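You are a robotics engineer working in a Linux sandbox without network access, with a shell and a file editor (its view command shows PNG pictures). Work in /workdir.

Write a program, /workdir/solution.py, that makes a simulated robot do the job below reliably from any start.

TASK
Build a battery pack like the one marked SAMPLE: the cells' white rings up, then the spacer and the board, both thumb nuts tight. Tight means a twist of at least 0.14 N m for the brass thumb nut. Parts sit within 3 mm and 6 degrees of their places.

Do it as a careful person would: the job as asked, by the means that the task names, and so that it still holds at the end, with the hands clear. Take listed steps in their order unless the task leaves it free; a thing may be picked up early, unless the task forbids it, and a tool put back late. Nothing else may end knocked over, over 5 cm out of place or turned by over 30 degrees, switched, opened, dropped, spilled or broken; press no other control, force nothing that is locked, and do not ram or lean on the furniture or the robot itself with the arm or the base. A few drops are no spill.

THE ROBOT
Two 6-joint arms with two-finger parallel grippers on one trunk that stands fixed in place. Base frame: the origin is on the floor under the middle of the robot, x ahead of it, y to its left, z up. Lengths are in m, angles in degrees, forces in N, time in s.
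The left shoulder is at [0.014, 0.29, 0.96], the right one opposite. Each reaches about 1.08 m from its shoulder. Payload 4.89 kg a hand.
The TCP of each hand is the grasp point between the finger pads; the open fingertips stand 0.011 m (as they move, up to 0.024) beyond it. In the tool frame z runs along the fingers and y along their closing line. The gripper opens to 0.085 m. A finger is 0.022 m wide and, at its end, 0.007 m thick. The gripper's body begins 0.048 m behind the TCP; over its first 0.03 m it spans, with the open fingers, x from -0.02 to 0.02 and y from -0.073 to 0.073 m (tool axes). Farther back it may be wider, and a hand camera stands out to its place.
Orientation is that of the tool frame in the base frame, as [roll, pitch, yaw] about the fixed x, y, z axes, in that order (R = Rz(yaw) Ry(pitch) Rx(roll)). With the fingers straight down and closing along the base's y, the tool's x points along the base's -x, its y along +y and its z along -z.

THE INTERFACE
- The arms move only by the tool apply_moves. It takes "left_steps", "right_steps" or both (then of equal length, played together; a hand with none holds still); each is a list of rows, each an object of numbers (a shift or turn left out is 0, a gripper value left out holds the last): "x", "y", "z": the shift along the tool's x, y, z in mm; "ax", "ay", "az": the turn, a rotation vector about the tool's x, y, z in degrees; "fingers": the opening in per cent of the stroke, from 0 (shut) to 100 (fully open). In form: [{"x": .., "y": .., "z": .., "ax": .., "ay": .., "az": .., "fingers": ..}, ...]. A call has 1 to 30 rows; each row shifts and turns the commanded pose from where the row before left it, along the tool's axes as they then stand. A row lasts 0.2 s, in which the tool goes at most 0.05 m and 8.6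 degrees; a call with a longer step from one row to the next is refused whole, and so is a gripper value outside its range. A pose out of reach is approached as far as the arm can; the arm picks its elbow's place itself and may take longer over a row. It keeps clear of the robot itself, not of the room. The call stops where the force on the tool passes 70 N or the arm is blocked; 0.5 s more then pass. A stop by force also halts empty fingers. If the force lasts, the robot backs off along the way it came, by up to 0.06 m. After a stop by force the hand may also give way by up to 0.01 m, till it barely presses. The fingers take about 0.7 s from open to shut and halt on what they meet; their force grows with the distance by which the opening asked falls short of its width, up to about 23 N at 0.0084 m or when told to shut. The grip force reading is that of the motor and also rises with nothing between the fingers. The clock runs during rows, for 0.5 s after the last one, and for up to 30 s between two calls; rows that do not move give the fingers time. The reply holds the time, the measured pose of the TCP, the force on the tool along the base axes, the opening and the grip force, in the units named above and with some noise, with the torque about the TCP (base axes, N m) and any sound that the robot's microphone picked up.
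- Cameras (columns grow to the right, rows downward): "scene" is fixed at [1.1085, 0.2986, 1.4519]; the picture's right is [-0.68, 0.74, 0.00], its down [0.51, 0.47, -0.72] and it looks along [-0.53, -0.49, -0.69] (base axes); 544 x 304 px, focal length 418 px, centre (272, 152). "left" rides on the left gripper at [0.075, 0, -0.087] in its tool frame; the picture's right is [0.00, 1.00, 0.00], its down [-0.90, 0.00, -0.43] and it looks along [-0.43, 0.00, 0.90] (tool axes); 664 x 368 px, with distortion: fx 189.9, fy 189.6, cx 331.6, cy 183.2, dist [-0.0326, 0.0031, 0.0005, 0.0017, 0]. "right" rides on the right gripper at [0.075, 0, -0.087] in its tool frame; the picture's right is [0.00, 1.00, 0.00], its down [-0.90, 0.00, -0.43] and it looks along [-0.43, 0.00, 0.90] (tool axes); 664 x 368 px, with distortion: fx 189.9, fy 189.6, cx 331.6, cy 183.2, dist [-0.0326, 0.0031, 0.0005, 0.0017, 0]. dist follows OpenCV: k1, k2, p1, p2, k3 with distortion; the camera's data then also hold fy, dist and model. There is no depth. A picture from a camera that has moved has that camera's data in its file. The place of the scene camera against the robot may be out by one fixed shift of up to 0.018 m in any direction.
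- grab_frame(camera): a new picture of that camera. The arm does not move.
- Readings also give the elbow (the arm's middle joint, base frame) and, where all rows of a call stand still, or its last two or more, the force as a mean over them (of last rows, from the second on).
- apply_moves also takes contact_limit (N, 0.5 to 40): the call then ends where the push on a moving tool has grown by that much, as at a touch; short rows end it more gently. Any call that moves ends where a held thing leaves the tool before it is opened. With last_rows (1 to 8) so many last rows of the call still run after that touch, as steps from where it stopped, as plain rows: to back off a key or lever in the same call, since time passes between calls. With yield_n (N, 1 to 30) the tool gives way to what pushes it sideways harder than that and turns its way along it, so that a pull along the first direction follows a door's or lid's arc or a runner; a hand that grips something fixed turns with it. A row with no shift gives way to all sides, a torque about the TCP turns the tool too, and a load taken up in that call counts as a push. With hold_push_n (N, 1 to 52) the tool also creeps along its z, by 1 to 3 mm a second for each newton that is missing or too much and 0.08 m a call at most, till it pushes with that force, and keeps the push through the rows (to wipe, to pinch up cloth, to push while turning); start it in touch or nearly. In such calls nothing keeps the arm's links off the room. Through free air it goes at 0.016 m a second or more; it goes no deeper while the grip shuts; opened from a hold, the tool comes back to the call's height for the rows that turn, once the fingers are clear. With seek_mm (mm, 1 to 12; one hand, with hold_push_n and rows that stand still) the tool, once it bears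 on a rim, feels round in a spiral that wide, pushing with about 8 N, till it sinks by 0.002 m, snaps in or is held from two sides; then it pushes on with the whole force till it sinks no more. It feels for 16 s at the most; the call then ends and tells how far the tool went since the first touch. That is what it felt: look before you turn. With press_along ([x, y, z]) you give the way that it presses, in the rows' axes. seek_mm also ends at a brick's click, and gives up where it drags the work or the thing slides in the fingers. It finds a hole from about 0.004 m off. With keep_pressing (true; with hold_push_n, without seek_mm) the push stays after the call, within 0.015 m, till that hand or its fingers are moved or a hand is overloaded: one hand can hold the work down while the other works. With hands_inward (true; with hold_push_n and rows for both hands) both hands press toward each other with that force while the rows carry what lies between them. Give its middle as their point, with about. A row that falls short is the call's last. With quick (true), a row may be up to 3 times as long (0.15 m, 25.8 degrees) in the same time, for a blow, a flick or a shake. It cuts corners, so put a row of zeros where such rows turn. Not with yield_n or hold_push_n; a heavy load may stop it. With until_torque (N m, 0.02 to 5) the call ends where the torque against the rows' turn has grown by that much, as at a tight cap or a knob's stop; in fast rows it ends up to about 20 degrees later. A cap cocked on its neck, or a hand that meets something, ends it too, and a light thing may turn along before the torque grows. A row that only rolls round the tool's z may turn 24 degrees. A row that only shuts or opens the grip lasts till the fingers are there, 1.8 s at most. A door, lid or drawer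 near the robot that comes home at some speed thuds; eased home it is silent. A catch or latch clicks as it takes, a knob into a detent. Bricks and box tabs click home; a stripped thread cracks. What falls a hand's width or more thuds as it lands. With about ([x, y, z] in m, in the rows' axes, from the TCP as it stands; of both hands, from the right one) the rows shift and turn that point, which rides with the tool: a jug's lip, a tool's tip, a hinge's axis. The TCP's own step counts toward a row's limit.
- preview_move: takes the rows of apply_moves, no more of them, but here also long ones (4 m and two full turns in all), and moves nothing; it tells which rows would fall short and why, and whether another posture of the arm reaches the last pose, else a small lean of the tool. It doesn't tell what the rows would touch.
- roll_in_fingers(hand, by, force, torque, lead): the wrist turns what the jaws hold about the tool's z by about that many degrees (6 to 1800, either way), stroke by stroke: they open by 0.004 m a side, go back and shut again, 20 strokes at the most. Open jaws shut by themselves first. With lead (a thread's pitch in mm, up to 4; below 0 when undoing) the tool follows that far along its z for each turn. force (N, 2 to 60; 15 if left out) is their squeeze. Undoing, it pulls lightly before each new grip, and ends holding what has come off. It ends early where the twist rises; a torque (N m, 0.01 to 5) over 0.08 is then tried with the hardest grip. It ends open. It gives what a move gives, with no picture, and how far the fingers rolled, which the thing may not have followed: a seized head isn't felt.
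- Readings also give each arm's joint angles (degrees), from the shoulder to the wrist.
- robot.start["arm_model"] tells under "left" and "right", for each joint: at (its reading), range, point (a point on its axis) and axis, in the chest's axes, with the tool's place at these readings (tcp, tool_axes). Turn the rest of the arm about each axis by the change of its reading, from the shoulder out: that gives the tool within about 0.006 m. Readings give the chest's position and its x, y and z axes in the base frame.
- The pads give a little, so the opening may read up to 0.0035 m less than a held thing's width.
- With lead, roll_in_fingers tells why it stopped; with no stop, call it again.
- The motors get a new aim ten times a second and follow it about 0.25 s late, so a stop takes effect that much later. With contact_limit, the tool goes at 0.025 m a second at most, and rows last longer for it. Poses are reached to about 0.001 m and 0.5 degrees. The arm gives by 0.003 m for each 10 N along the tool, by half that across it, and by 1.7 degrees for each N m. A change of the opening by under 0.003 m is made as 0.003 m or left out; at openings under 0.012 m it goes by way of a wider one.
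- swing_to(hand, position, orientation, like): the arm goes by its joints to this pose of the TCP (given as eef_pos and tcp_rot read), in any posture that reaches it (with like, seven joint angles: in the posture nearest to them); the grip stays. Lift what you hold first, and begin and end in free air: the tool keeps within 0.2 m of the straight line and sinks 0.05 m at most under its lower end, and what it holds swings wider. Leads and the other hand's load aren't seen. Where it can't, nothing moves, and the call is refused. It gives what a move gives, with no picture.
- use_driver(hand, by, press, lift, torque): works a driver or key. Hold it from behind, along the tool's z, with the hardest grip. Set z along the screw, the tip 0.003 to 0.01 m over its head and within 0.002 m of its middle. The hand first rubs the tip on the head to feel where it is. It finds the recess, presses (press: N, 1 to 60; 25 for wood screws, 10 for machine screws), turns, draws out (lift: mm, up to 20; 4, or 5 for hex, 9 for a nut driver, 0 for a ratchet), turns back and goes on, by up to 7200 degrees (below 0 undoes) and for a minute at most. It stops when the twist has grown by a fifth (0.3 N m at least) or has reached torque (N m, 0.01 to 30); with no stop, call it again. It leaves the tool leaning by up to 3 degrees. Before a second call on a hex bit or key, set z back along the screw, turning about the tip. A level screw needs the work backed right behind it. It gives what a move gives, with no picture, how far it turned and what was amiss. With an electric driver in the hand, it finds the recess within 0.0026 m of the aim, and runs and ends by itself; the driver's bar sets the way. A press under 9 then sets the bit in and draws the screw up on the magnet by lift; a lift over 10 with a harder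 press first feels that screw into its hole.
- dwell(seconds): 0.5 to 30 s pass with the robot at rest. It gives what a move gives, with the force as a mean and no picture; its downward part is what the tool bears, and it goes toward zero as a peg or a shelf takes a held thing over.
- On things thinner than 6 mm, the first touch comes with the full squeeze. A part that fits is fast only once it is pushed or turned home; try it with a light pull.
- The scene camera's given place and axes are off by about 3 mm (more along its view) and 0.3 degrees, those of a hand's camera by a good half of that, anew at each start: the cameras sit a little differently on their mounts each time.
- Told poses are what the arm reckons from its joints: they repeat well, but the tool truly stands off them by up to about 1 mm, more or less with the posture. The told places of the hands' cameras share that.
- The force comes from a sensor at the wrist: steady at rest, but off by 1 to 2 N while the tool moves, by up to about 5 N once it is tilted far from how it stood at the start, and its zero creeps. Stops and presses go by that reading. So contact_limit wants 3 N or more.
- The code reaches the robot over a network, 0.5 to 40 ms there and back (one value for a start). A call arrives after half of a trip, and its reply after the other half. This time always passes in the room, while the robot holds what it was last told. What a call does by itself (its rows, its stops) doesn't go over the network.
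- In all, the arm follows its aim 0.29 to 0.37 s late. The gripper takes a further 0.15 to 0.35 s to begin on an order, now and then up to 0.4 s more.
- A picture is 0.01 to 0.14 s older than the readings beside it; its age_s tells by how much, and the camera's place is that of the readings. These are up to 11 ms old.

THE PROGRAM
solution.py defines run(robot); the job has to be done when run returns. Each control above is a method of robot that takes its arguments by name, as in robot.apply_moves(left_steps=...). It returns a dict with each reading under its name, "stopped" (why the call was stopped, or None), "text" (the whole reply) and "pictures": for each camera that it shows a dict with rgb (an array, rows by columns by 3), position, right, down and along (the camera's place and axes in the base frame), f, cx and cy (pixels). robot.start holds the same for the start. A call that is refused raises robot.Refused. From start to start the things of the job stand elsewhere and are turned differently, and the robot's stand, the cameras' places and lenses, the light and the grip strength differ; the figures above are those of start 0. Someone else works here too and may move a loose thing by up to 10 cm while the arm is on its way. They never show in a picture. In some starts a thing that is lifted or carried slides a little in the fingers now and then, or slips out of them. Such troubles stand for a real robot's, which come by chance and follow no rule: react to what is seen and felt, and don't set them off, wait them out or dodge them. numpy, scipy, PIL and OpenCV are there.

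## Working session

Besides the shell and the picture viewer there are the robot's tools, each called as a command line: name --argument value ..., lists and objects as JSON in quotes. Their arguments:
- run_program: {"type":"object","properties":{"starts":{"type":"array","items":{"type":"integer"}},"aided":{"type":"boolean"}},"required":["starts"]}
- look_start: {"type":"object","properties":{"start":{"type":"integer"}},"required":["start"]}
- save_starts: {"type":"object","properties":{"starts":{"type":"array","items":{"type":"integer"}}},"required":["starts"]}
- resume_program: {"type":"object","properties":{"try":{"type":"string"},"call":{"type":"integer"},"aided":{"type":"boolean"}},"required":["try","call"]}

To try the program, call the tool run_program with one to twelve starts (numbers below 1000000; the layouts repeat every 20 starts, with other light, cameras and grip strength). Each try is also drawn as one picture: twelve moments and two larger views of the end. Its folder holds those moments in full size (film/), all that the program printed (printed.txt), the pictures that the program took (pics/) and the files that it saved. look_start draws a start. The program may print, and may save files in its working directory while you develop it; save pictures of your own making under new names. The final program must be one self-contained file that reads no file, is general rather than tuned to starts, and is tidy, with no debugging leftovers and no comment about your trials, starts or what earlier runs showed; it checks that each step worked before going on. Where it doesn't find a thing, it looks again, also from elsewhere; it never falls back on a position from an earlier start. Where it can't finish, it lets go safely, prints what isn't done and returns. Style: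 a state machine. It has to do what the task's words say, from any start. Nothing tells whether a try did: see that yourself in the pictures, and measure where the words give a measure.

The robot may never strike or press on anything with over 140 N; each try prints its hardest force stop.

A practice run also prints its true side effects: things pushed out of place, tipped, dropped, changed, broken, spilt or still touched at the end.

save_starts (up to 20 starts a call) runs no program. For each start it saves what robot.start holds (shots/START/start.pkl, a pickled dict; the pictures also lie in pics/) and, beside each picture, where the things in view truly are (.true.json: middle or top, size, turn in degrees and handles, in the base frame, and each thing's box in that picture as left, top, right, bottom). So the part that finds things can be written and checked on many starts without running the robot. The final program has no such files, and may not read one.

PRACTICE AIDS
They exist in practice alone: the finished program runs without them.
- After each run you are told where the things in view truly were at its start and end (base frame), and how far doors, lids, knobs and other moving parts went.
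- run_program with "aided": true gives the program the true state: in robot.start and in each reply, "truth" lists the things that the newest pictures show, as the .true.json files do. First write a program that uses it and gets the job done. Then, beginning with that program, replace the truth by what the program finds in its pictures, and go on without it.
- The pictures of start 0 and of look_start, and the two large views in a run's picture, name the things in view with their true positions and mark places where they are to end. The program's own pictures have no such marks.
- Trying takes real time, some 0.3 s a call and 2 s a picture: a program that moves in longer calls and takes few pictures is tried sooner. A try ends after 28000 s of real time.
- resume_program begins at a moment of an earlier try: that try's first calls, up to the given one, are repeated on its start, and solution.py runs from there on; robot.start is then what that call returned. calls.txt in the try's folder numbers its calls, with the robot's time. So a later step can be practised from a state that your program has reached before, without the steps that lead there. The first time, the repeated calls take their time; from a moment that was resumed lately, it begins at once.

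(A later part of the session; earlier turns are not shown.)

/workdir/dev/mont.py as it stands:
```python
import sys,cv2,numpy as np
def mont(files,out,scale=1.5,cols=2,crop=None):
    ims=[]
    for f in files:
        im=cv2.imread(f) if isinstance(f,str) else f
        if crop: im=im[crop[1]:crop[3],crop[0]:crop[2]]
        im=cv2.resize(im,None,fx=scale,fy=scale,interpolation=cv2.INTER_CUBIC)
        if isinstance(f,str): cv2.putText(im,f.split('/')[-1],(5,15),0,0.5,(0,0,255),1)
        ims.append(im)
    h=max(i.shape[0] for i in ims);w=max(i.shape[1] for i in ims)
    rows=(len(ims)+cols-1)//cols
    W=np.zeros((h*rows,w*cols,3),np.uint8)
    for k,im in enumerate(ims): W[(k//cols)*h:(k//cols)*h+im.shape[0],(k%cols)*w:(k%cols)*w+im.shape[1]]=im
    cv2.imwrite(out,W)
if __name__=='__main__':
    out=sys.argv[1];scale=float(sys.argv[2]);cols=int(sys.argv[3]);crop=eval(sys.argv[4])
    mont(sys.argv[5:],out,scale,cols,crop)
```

run_program --starts '[14]' --aided true

```text
start 14: the program ran to its end; ended at 177 s after 148 calls; force stops 0; side effects: none; picture: runs/004_start14/film.png
truly, at the start (base frame, m): pack base middle [0.748, -0.018, 0.79], turned -90.0 degrees; pack cell middle [0.668, 0.243, 0.761], turned 90.0 degrees; pack cell middle [0.668, 0.193, 0.761], turned 90.0 degrees; pack cell middle [0.668, 0.143, 0.761], turned 90.0 degrees; pack cell middle [0.668, 0.093, 0.761], turned 90.0 degrees; cell spacer middle [0.628, -0.272, 0.767], turned -97.0 degrees; protection board middle [0.703, -0.208, 0.762], turned -90.0 degrees; brass thumb nut middle [0.651, 0.044, 0.754], turned -109.0 degrees; brass thumb nut middle [0.554, -0.034, 0.746], turned 135.0 degrees; sample battery pack middle [0.778, 0.182, 0.79],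 turned -90.0 degrees; pack work board middle [0.703, -0.018, 0.749], turned -90.0 degrees
truly, at the end (base frame, m): pack base middle [0.748, -0.018, 0.79], turned -90.0 degrees; pack cell middle [0.668, 0.243, 0.761], turned 90.0 degrees; pack cell middle [0.668, 0.193, 0.761], turned 90.0 degrees; pack cell middle [0.668, 0.143, 0.761], turned 90.0 degrees; pack cell middle [0.668, 0.093, 0.761], turned 90.0 degrees; cell spacer middle [0.628, -0.272, 0.767], turned -97.0 degrees; protection board middle [0.703, -0.208, 0.762], turned -90.0 degrees; brass thumb nut middle [0.651, 0.044, 0.754], turned -109.0 degrees; brass thumb nut middle [0.554, -0.034, 0.746], turned 135.0 degrees; sample battery pack middle [0.778, 0.182, 0.79], turned -90.0 degrees; pack work board middle [0.703, -0.018, 0.749], turned -90.0 degrees
pos: [0.6017, 0.245, 1.0109]', 'left_tcp_rot: [180.0, 0.0, -180.0]'] [0.6502, -0.081, 0.7679]
go right [ 0.65 -0.08  0.79] err [0.4 0.2 0.2] [-0.2 -0.1 -0. ] F [0.4, 0.9, 0.0] q [18.6, 39.5, 0.0, 91.3, 130.9, 89.9, 18.6] t 135.3
grip right 0.085 0.0848 0.0
go right [ 0.65 -0.08  0.78] err [ 0.   0.7 -0.5] [-0.2 -0.1 -0. ] F [-0.1, -0.5, 1.0] q [18.6, 40.5, 0.0, 91.5, 132.1, 89.9, 18.6] t 137.5
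STOP stopped in row 23 (right hand): the force on the tool changed by as much as was asked; the commanded pose now lies on the row's line, as far along as the tool got
go right [ 0.65 -0.08  0.75] err [0.2 1.  9.6] [-0.1 -0.1 -0. ] F [0.6, -0.1, 1.3] q [18.6, 42.3, 0.0, 91.8, 134.2, 89.9, 18.6] t 142.7
['time_s: 142.7', 'left_eef_pos: [0.6017, 0.2451, 1.0109]', 'left_tcp_rot: [180.0, 0.0, -180.0]'] [0.6502, -0.079, 0.7596]
go right [ 0.65 -0.08  0.79] err [-0.5 -0.9 -0.7] [ 0.4 -0.1  0. ] F [1.1, -0.5, -0.4] q [18.7, 39.6, 0.0, 91.2, 130.7, 90.4, 18.7] t 143.5
go right [ 0.55 -0.3   1.  ] err [ 1.2 -0.5  0.4] [-0.4  0.2 -0.1] F [-0.1, 0.4, 0.5] q [-1.9, 3.0, 0.0, 108.2, 111.0, 89.6, -2.0] t 145.8
go left [0.728 0.182 0.94 ] err [-0.5 -0.6 -0.2] [-0.1  0.2  0. ] F [0.2, 0.0, 0.3] q [8.8, 32.6, 0.0, 77.6, 110.1, 90.1, 8.8] t 147.2
go left [0.7668 0.182  0.8834] err [0.4 0.2 0.9] [-0.   0.1 -0. ] F [-0.3, 0.4, 0.0] q [8.2, 40.4, 0.0, 73.3, 113.6, 90.0, 8.2] t 148.2
go left [0.7515 0.182  0.8509] err [-0.3 -0.2 -0.1] [0.14 0.   0.09] F [-0.1, -1.2, -1.1] q [9.8, 36.1, 0.0, 98.4, 159.3, 94.0, 8.8] t 150.7
go left [0.7512 0.182  0.8315] err [ 0.9 -0.8  0. ] [ 0.13 -0.2  -0.07] F [0.4, -1.3, -1.5] q [11.1, 42.9, 0.0, 107.1, 194.7, 97.8, 7.9] t 153.0
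go left [0.7582 0.182  0.9014] err [-0.7  0.5  0.7] [-0.1  0.  -0.1] F [0.2, -0.1, 0.2] q [8.4, 38.2, 0.0, 74.4, 112.5, 90.1, 8.4] t 155.8
go left [0.778  0.1975 0.8924] err [ 0.5 -0.3 -0.4] [0.2 0.  0. ] F [0.1, -0.1, 0.3] q [7.0, 40.8, 0.0, 71.2, 111.8, 90.0, -83.0] t 159.9
go left [0.789  0.1839 0.8834] err [-0.   0.1 -0.5] [-0.   0.1  0.4] F [0.9, 0.0, -0.1] q [7.9, 43.0, 0.0, 68.8, 112.0, 90.0, -162.5] t 163.8
go left [0.778  0.2018 0.9014] err [-0.5  0.4  0.7] [-0.3 -0.   0.1] F [0.4, 0.4, -0.1] q [6.6, 39.7, 0.0, 71.7, 111.7, 90.0, -83.5] t 167.7
go left [0.7582 0.182  0.9014] err [ 0.6 -0.4  0.3] [ 0.2  0.1 -0.2] F [0.4, -0.1, 0.0] q [8.3, 38.4, 0.0, 74.0, 112.3, 89.8, 8.4] t 171.8
go left [0.778  0.1665 0.8924] err [-0.6  0.8 -1. ] [-0.1  0.2  0.1] F [-0.2, -0.4, 0.4] q [9.2, 41.9, 0.0, 69.4, 111.3, 89.8, 99.1] t 175.9
```

```bash
cd /workdir; grep -v "^go" runs/004_start14/printed.txt | cut -c1-200; ls runs/004_start14/pics/*.png | wc -l; P=runs/004_start14/pics; python3 dev/mont.py v/a.png 0.8 3 "(0,0,664,368)" $(ls $P/*right.png | tail -18); python3 dev/mont.py v/b.png 1.3 3 "(132,30,532,300)" $(ls $P/*left.png | tail -9)
```

```text
grip right 0.06 0.0605 0.0
grip right 0.04 0.0405 0.0
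grip right 0.03 0.0305 0.1
grip right 0.022 0.022 0.1
grip right 0.018 0.018 0.1
grip right 0 0.0 21.1
grip right 0 0.0 21.0
STOP stopped in row 10 (right hand): the force on the tool changed by as much as was asked; the commanded pose now lies on the row's line, as far along as the tool got
['time_s: 117.1', 'left_eef_pos: [0.6017, 0.245, 1.0109]', 'left_tcp_rot: [180.0, 0.0, -180.0]'] [0.6502, -0.0797, 0.7729]
grip right 0.018 0.018 0.0
STOP stopped in row 10 (right hand): the force on the tool changed by as much as was asked; the commanded pose now lies on the row's line, as far along as the tool got
['time_s: 122.5', 'left_eef_pos: [0.6016, 0.2451, 1.0109]', 'left_tcp_rot: [180.0, 0.0, -180.0]'] [0.6491, -0.0797, 0.773]
grip right 0.03 0.03 0.0
STOP stopped in row 11 (right hand): the force on the tool changed by as much as was asked; the commanded pose now lies on the row's line, as far along as the tool got
['time_s: 128.0', 'left_eef_pos: [0.6016, 0.2451, 1.0109]', 'left_tcp_rot: [180.0, 0.0, -180.0]'] [0.6494, -0.0795, 0.7723]
grip right 0.06 0.06 0.0
STOP stopped in row 14 (right hand): the force on the tool changed by as much as was asked; the commanded pose now lies on the row's line, as far along as the tool got
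['time_s: 134.5', 'left_eef_pos: [0.6017, 0.245, 1.0109]', 'left_tcp_rot: [180.0, 0.0, -180.0]'] [0.6502, -0.081, 0.7679]
grip right 0.085 0.0848 0.0
STOP stopped in row 23 (right hand): the force on the tool changed by as much as was asked; the commanded pose now lies on the row's line, as far along as the tool got
['time_s: 142.7', 'left_eef_pos: [0.6017, 0.2451, 1.0109]', 'left_tcp_rot: [180.0, 0.0, -180.0]'] [0.6502, -0.079, 0.7596]
45
```

View /workdir/v/a.png

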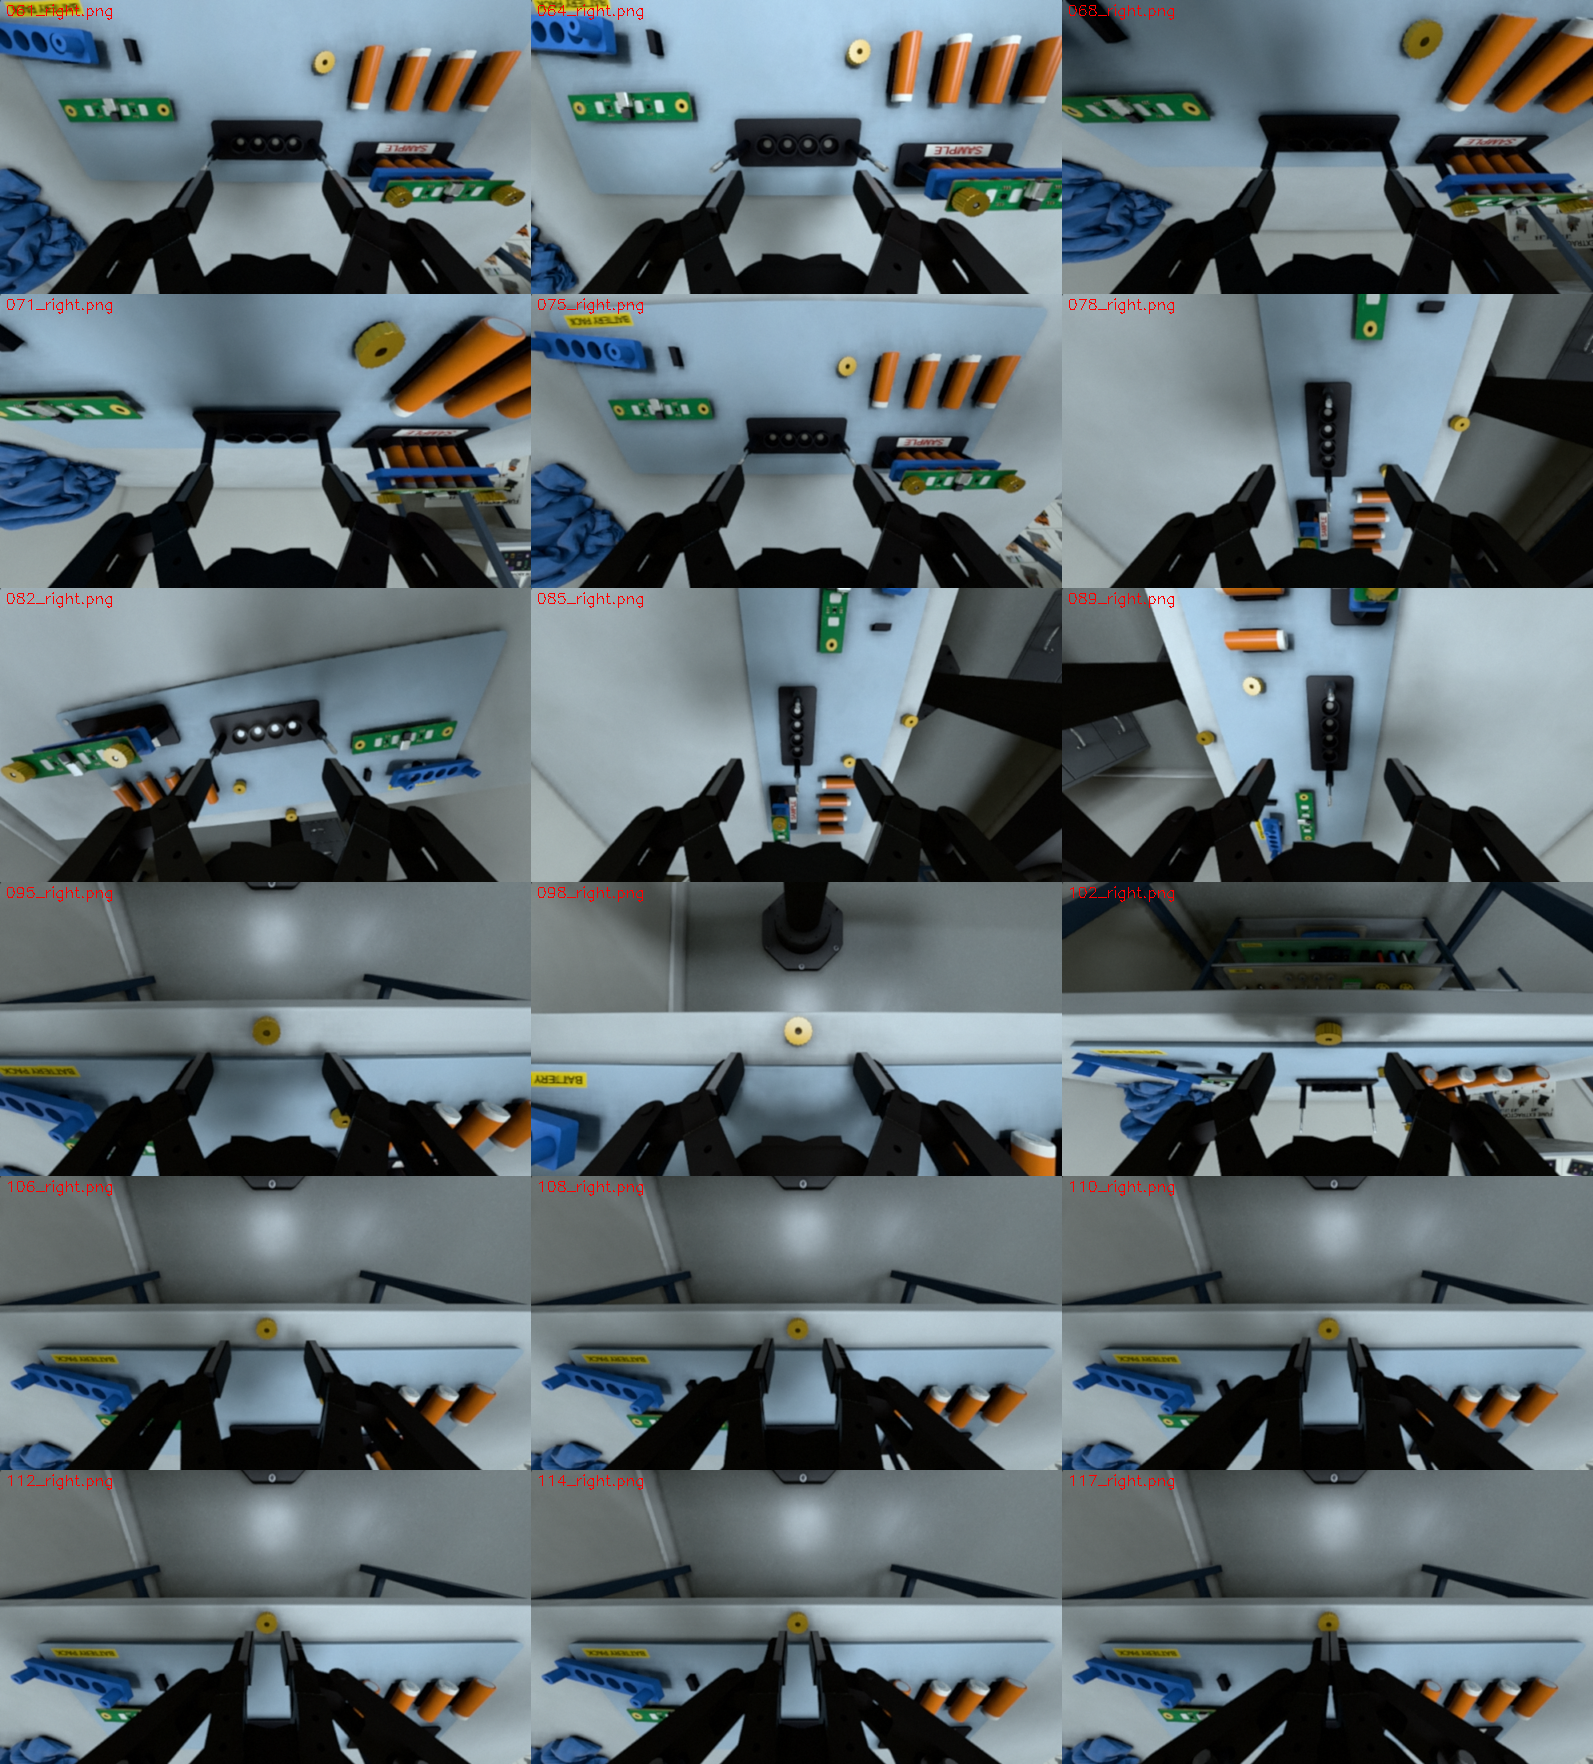

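```bash
cd /workdir; cat > dev/geo.py <<'E'
import numpy as np,cv2,pickle
from scipy.spatial.transform import Rotation as Rot
class Cam:
    def __init__(s,p,d=np.zeros(6)):
        s.p=p; s.rgb=p['rgb']; s.R0=np.array([p['right'],p['down'],p['along']]).T; s.R0=Rot.from_matrix(s.R0).as_matrix(); s.t0=np.array(p['position'])
        s.K=np.array([[p['f'],0,p['cx']],[0,p.get('fy',p['f']),p['cy']],[0,0,1.]]); s.D=np.array(p.get('dist',np.zeros(5)),float); s.set(d)
    def set(s,d): s.R=s.R0@Rot.from_rotvec(d[3:]).as_matrix(); s.t=s.t0+s.R0@d[:3]; return s
    def proj(s,P):
        Q=(np.asarray(P)-s.t)@s.R; x=Q[...,0]/Q[...,2]; y=Q[...,1]/Q[...,2]; r=x*x+y*y; k1,k2,p1,p2,k3=s.D
        g=1+r*(k1+r*(k2+r*k3))
        return np.stack([s.K[0,0]*(x*g+2*p1*x*y+p2*(r+2*x*x))+s.K[0,2],s.K[1,1]*(y*g+p1*(r+2*y*y)+2*p2*x*y)+s.K[1,2]],-1)
    def ray(s,uv):
        n=cv2.undistortPointsIter(np.array(uv,float).reshape(-1,1,2),s.K,s.D,None,None,(3,20,1e-9)).reshape(-1,2)
        return np.c_[n,np.ones(len(n))]@s.R.T
    def plane(s,o,ex,ey,xr,yr,res):
        xs=np.arange(xr[0],xr[1],res); ys=np.arange(yr[1],yr[0],-res)
        P=np.array(o)+xs[None,:,None]*np.array(ex)+ys[:,None,None]*np.array(ey)
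        uv=s.proj(P).astype(np.float32)
        return cv2.remap(s.rgb,uv[...,0],uv[...,1],cv2.INTER_CUBIC)
def load(run): return pickle.load(open(run+'/shots.pkl','rb'))
E
cat > dev/ba.py <<'E'
import sys; sys.path.insert(0,'dev')
from geo import *
from scipy.optimize import least_squares
S=load('runs/004_start14')
cams=[Cam(r['pictures'][h]) for t,h,r in S if t in('board',)]
P0=np.array([[.703,-.208-.062,.76],[.703,-.208+.062,.76]])
def centroid(c,P):
    o=P.copy()
    for it in range(4):
        im=c.plane(o,[1,0,0],[0,1,0],(-.009,.0091),(-.0091,.009),.0002).astype(float)
        g=im[...,0]-0.5*im[...,2]; g=np.clip(g-40,0,None)
        if g.max()<60: return None
        m=(g>0.5*g.max()).astype(np.uint8); cs,_=cv2.findContours(m,cv2.RETR_EXTERNAL,cv2.CHAIN_APPROX_NONE); k=max(cs,key=len); M=cv2.moments(k)
        o=o+[-.009+M['m10']/M['m00']*.0002,.009-M['m01']/M['m00']*.0002,0]
    return c.proj(o),np.sqrt(M['m00']/np.pi)*.2
obs=[]
for i,c in enumerate(cams):
    for j in range(2):
        r=centroid(c,P0[j]); print(i,j,r)
        if r and 5<r[1]<7.5: obs.append((i,j,r[0]))
for rot in (0,1):
    def res(x): return np.concatenate([cams[i].set(np.r_[x[:3],x[3:6]*rot]).proj(x[6:].reshape(2,3)[j])-uv for i,j,uv in obs]+[x[:6]*1e-1])
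    r=least_squares(res,np.r_[np.zeros(6),P0.ravel()],x_scale=1e-3,loss='soft_l1',f_scale=.3)
    print(r.x[:3]*1000,np.degrees(r.x[3:6]),r.x[6:],np.linalg.norm(r.x[6:9]-r.x[9:])); print(np.round(r.fun[:-6].reshape(-1,2),2).T, r.fun.std())
E
python3 dev/ba.py
```

```text
0 0 (array([248.43269422, 182.58194955]), np.float64(6.808251289874928))
0 1 (array([419.90659222, 182.46087764]), np.float64(6.988211698161209))
1 0 (array([241.60293879, 184.40010786]), np.float64(7.0688249329808315))
1 1 (array([424.247424  , 182.98826079]), np.float64(7.089059516656414))
2 0 (array([258.3663965 , 181.93261506]), np.float64(6.7566266639854575))
2 1 (array([408.37440747, 181.88436477]), np.float64(6.856702574076397))
3 0 (array([333.31992541, 243.90675855]), np.float64(6.565964589055641))
3 1 (array([335.0640037 ,  95.69671788]), np.float64(7.031803304970215))
4 0 (array([388.47429763, 222.88086541]), np.float64(6.730665866144084))
4 1 (array([264.51940113, 128.64925528]), np.float64(7.108340969088001))
5 0 (array([332.4631993 , 235.72446253]), np.float64(6.621480478182756))
5 1 (array([332.37332126, 120.48091147]), np.float64(6.914488043579609))
6 0 (array([273.72600376, 182.53001144]), np.float64(6.7363385733172))
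6 1 (array([392.60773868, 182.46771426]), np.float64(6.916789420925271))
7 0 (array([332.82269097,  93.77278427]), np.float64(6.925987283261302))
7 1 (array([332.4256874 , 242.76087294]), np.float64(6.921849757715359))
8 0 (array([415.11775559, 168.16529013]), np.float64(6.729246942155271))
8 1 (array([257.2156994 , 193.90362303]), np.float64(6.982743613053043))
9 0 (array([332.71948614, 119.39984475]), np.float64(6.705554005622673))
9 1 (array([332.10624695, 234.83451928]), np.float64(6.947096151859879))
[-1.36269307  0.42087294  4.63892522] [-3.94817115e-20 -4.64204417e-20 -2.03489636e-20] [ 0.7028395  -0.27010301  0.76010397  0.70277348 -0.14607855  0.76036954] 0.1240247616110013
[[ 0.04 -0.17 -0.12 -0.01  0.17 -0.31  0.01 -0.37  0.23 -0.06  0.18  0.12
  -0.04  0.05 -0.16  0.01  0.09  0.03  0.27  0.32]
 [-0.19  0.02 -0.03  0.01 -0.19  0.04  0.02 -0.13  0.09 -0.08  0.03 -0.02
   0.09  0.2   0.16  0.08  0.01 -0.08  0.06  0.04]] 0.13386198870737331
[-2.02016933  0.21650255  4.584844  ] [-0.07606852  0.22507854  0.06764047] [ 0.7028115  -0.27012106  0.76013336  0.7028047  -0.14605273  0.76041821] 0.12406865869217652
[[ 0.05 -0.14 -0.07  0.07  0.1  -0.37  0.02 -0.13  0.2  -0.03  0.06  0.02
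  -0.23 -0.12  0.07  0.02  0.08 -0.02  0.18  0.19]
 [-0.08  0.02  0.09  0.   -0.1   0.02 -0.02 -0.12 -0.01 -0.08 -0.05 -0.1
   0.09  0.12  0.19  0.06  0.01  0.02 -0.01 -0.02]] 0.1051557902944919
```

```bash
cd /workdir; cat > dev/ortho.py <<'E'
import sys; sys.path.insert(0,'dev')
from geo import *
S=load('runs/004_start14')
d=np.r_[-2.02e-3,.22e-3,4.58e-3,np.radians([-.076,.225,.068])]
C=[Cam(r['pictures'][h],d if h=='right' else np.zeros(6)) for t,h,r in S]
print([(i,t) for i,(t,h,r) in enumerate(S)])
def grid(c,o,ex,ey,xr,yr,res=.0001,gam=0.6):
    im=c.plane(o,ex,ey,xr,yr,res); im=(255*(im/255.)**gam).astype(np.uint8)[...,::-1].copy()
    ov=im.copy()
    for x in range(int(np.ceil(xr[0]*100)),int(xr[1]*100)+1):
        u=int((x/100-xr[0])/res); cv2.line(ov,(u,0),(u,im.shape[0]),(0,0,255),1); cv2.putText(im,str(x*10),(u+2,12),0,.4,(0,255,255))
    for y in range(int(np.ceil(yr[0]*100)),int(yr[1]*100)+1):
        v=int((yr[1]-y/100)/res); cv2.line(ov,(0,v),(im.shape[1],v),(0,0,255),1); cv2.putText(im,str(y*10),(2,v-2),0,.4,(0,255,255))
    return cv2.addWeighted(im,.7,ov,.3,0)
if __name__=='__main__':
    a=[grid(C[1],[.7028,-.2081,.7603],[0,1,0],[-1,0,0],(-.08,.08),(-.02,.02)),
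       grid(C[16],[.748,-.018,.752],[0,1,0],[-1,0,0],(-.08,.08),(-.035,.035),gam=.5),
       grid(C[18],[.748,-.018,.748],[0,1,0],[0,0,1],(-.08,.08),(-.01,.09),gam=.5)]
    cv2.imwrite('v/a.png',np.vstack(a))
E
python3 dev/ortho.py
```

```text
[(0, 'board'), (1, 'board'), (2, 'board'), (3, 'board'), (4, 'board'), (5, 'board'), (6, 'board'), (7, 'board'), (8, 'board'), (9, 'board'), (10, 'spacer'), (11, 'spacer'), (12, 'spacer'), (13, 'spacer'), (14, 'spacer'), (15, 'base'), (16, 'base'), (17, 'base'), (18, 'base'), (19, 'base'), (20, 'base'), (21, 'base'), (22, 'base'), (23, 'base'), (24, 'nut'), (25, 'nut'), (26, 'nut'), (27, 'fingers'), (28, 'fingers'), (29, 'fingers'), (30, 'fingers'), (31, 'fingers'), (32, 'fingers'), (33, 'sample'), (34, 'sample'), (35, 'sample'), (36, 'sample'), (37, 'sample'), (38, 'sample'), (39, 'sample'), (40, 'sample'), (41, 'sample')]
```

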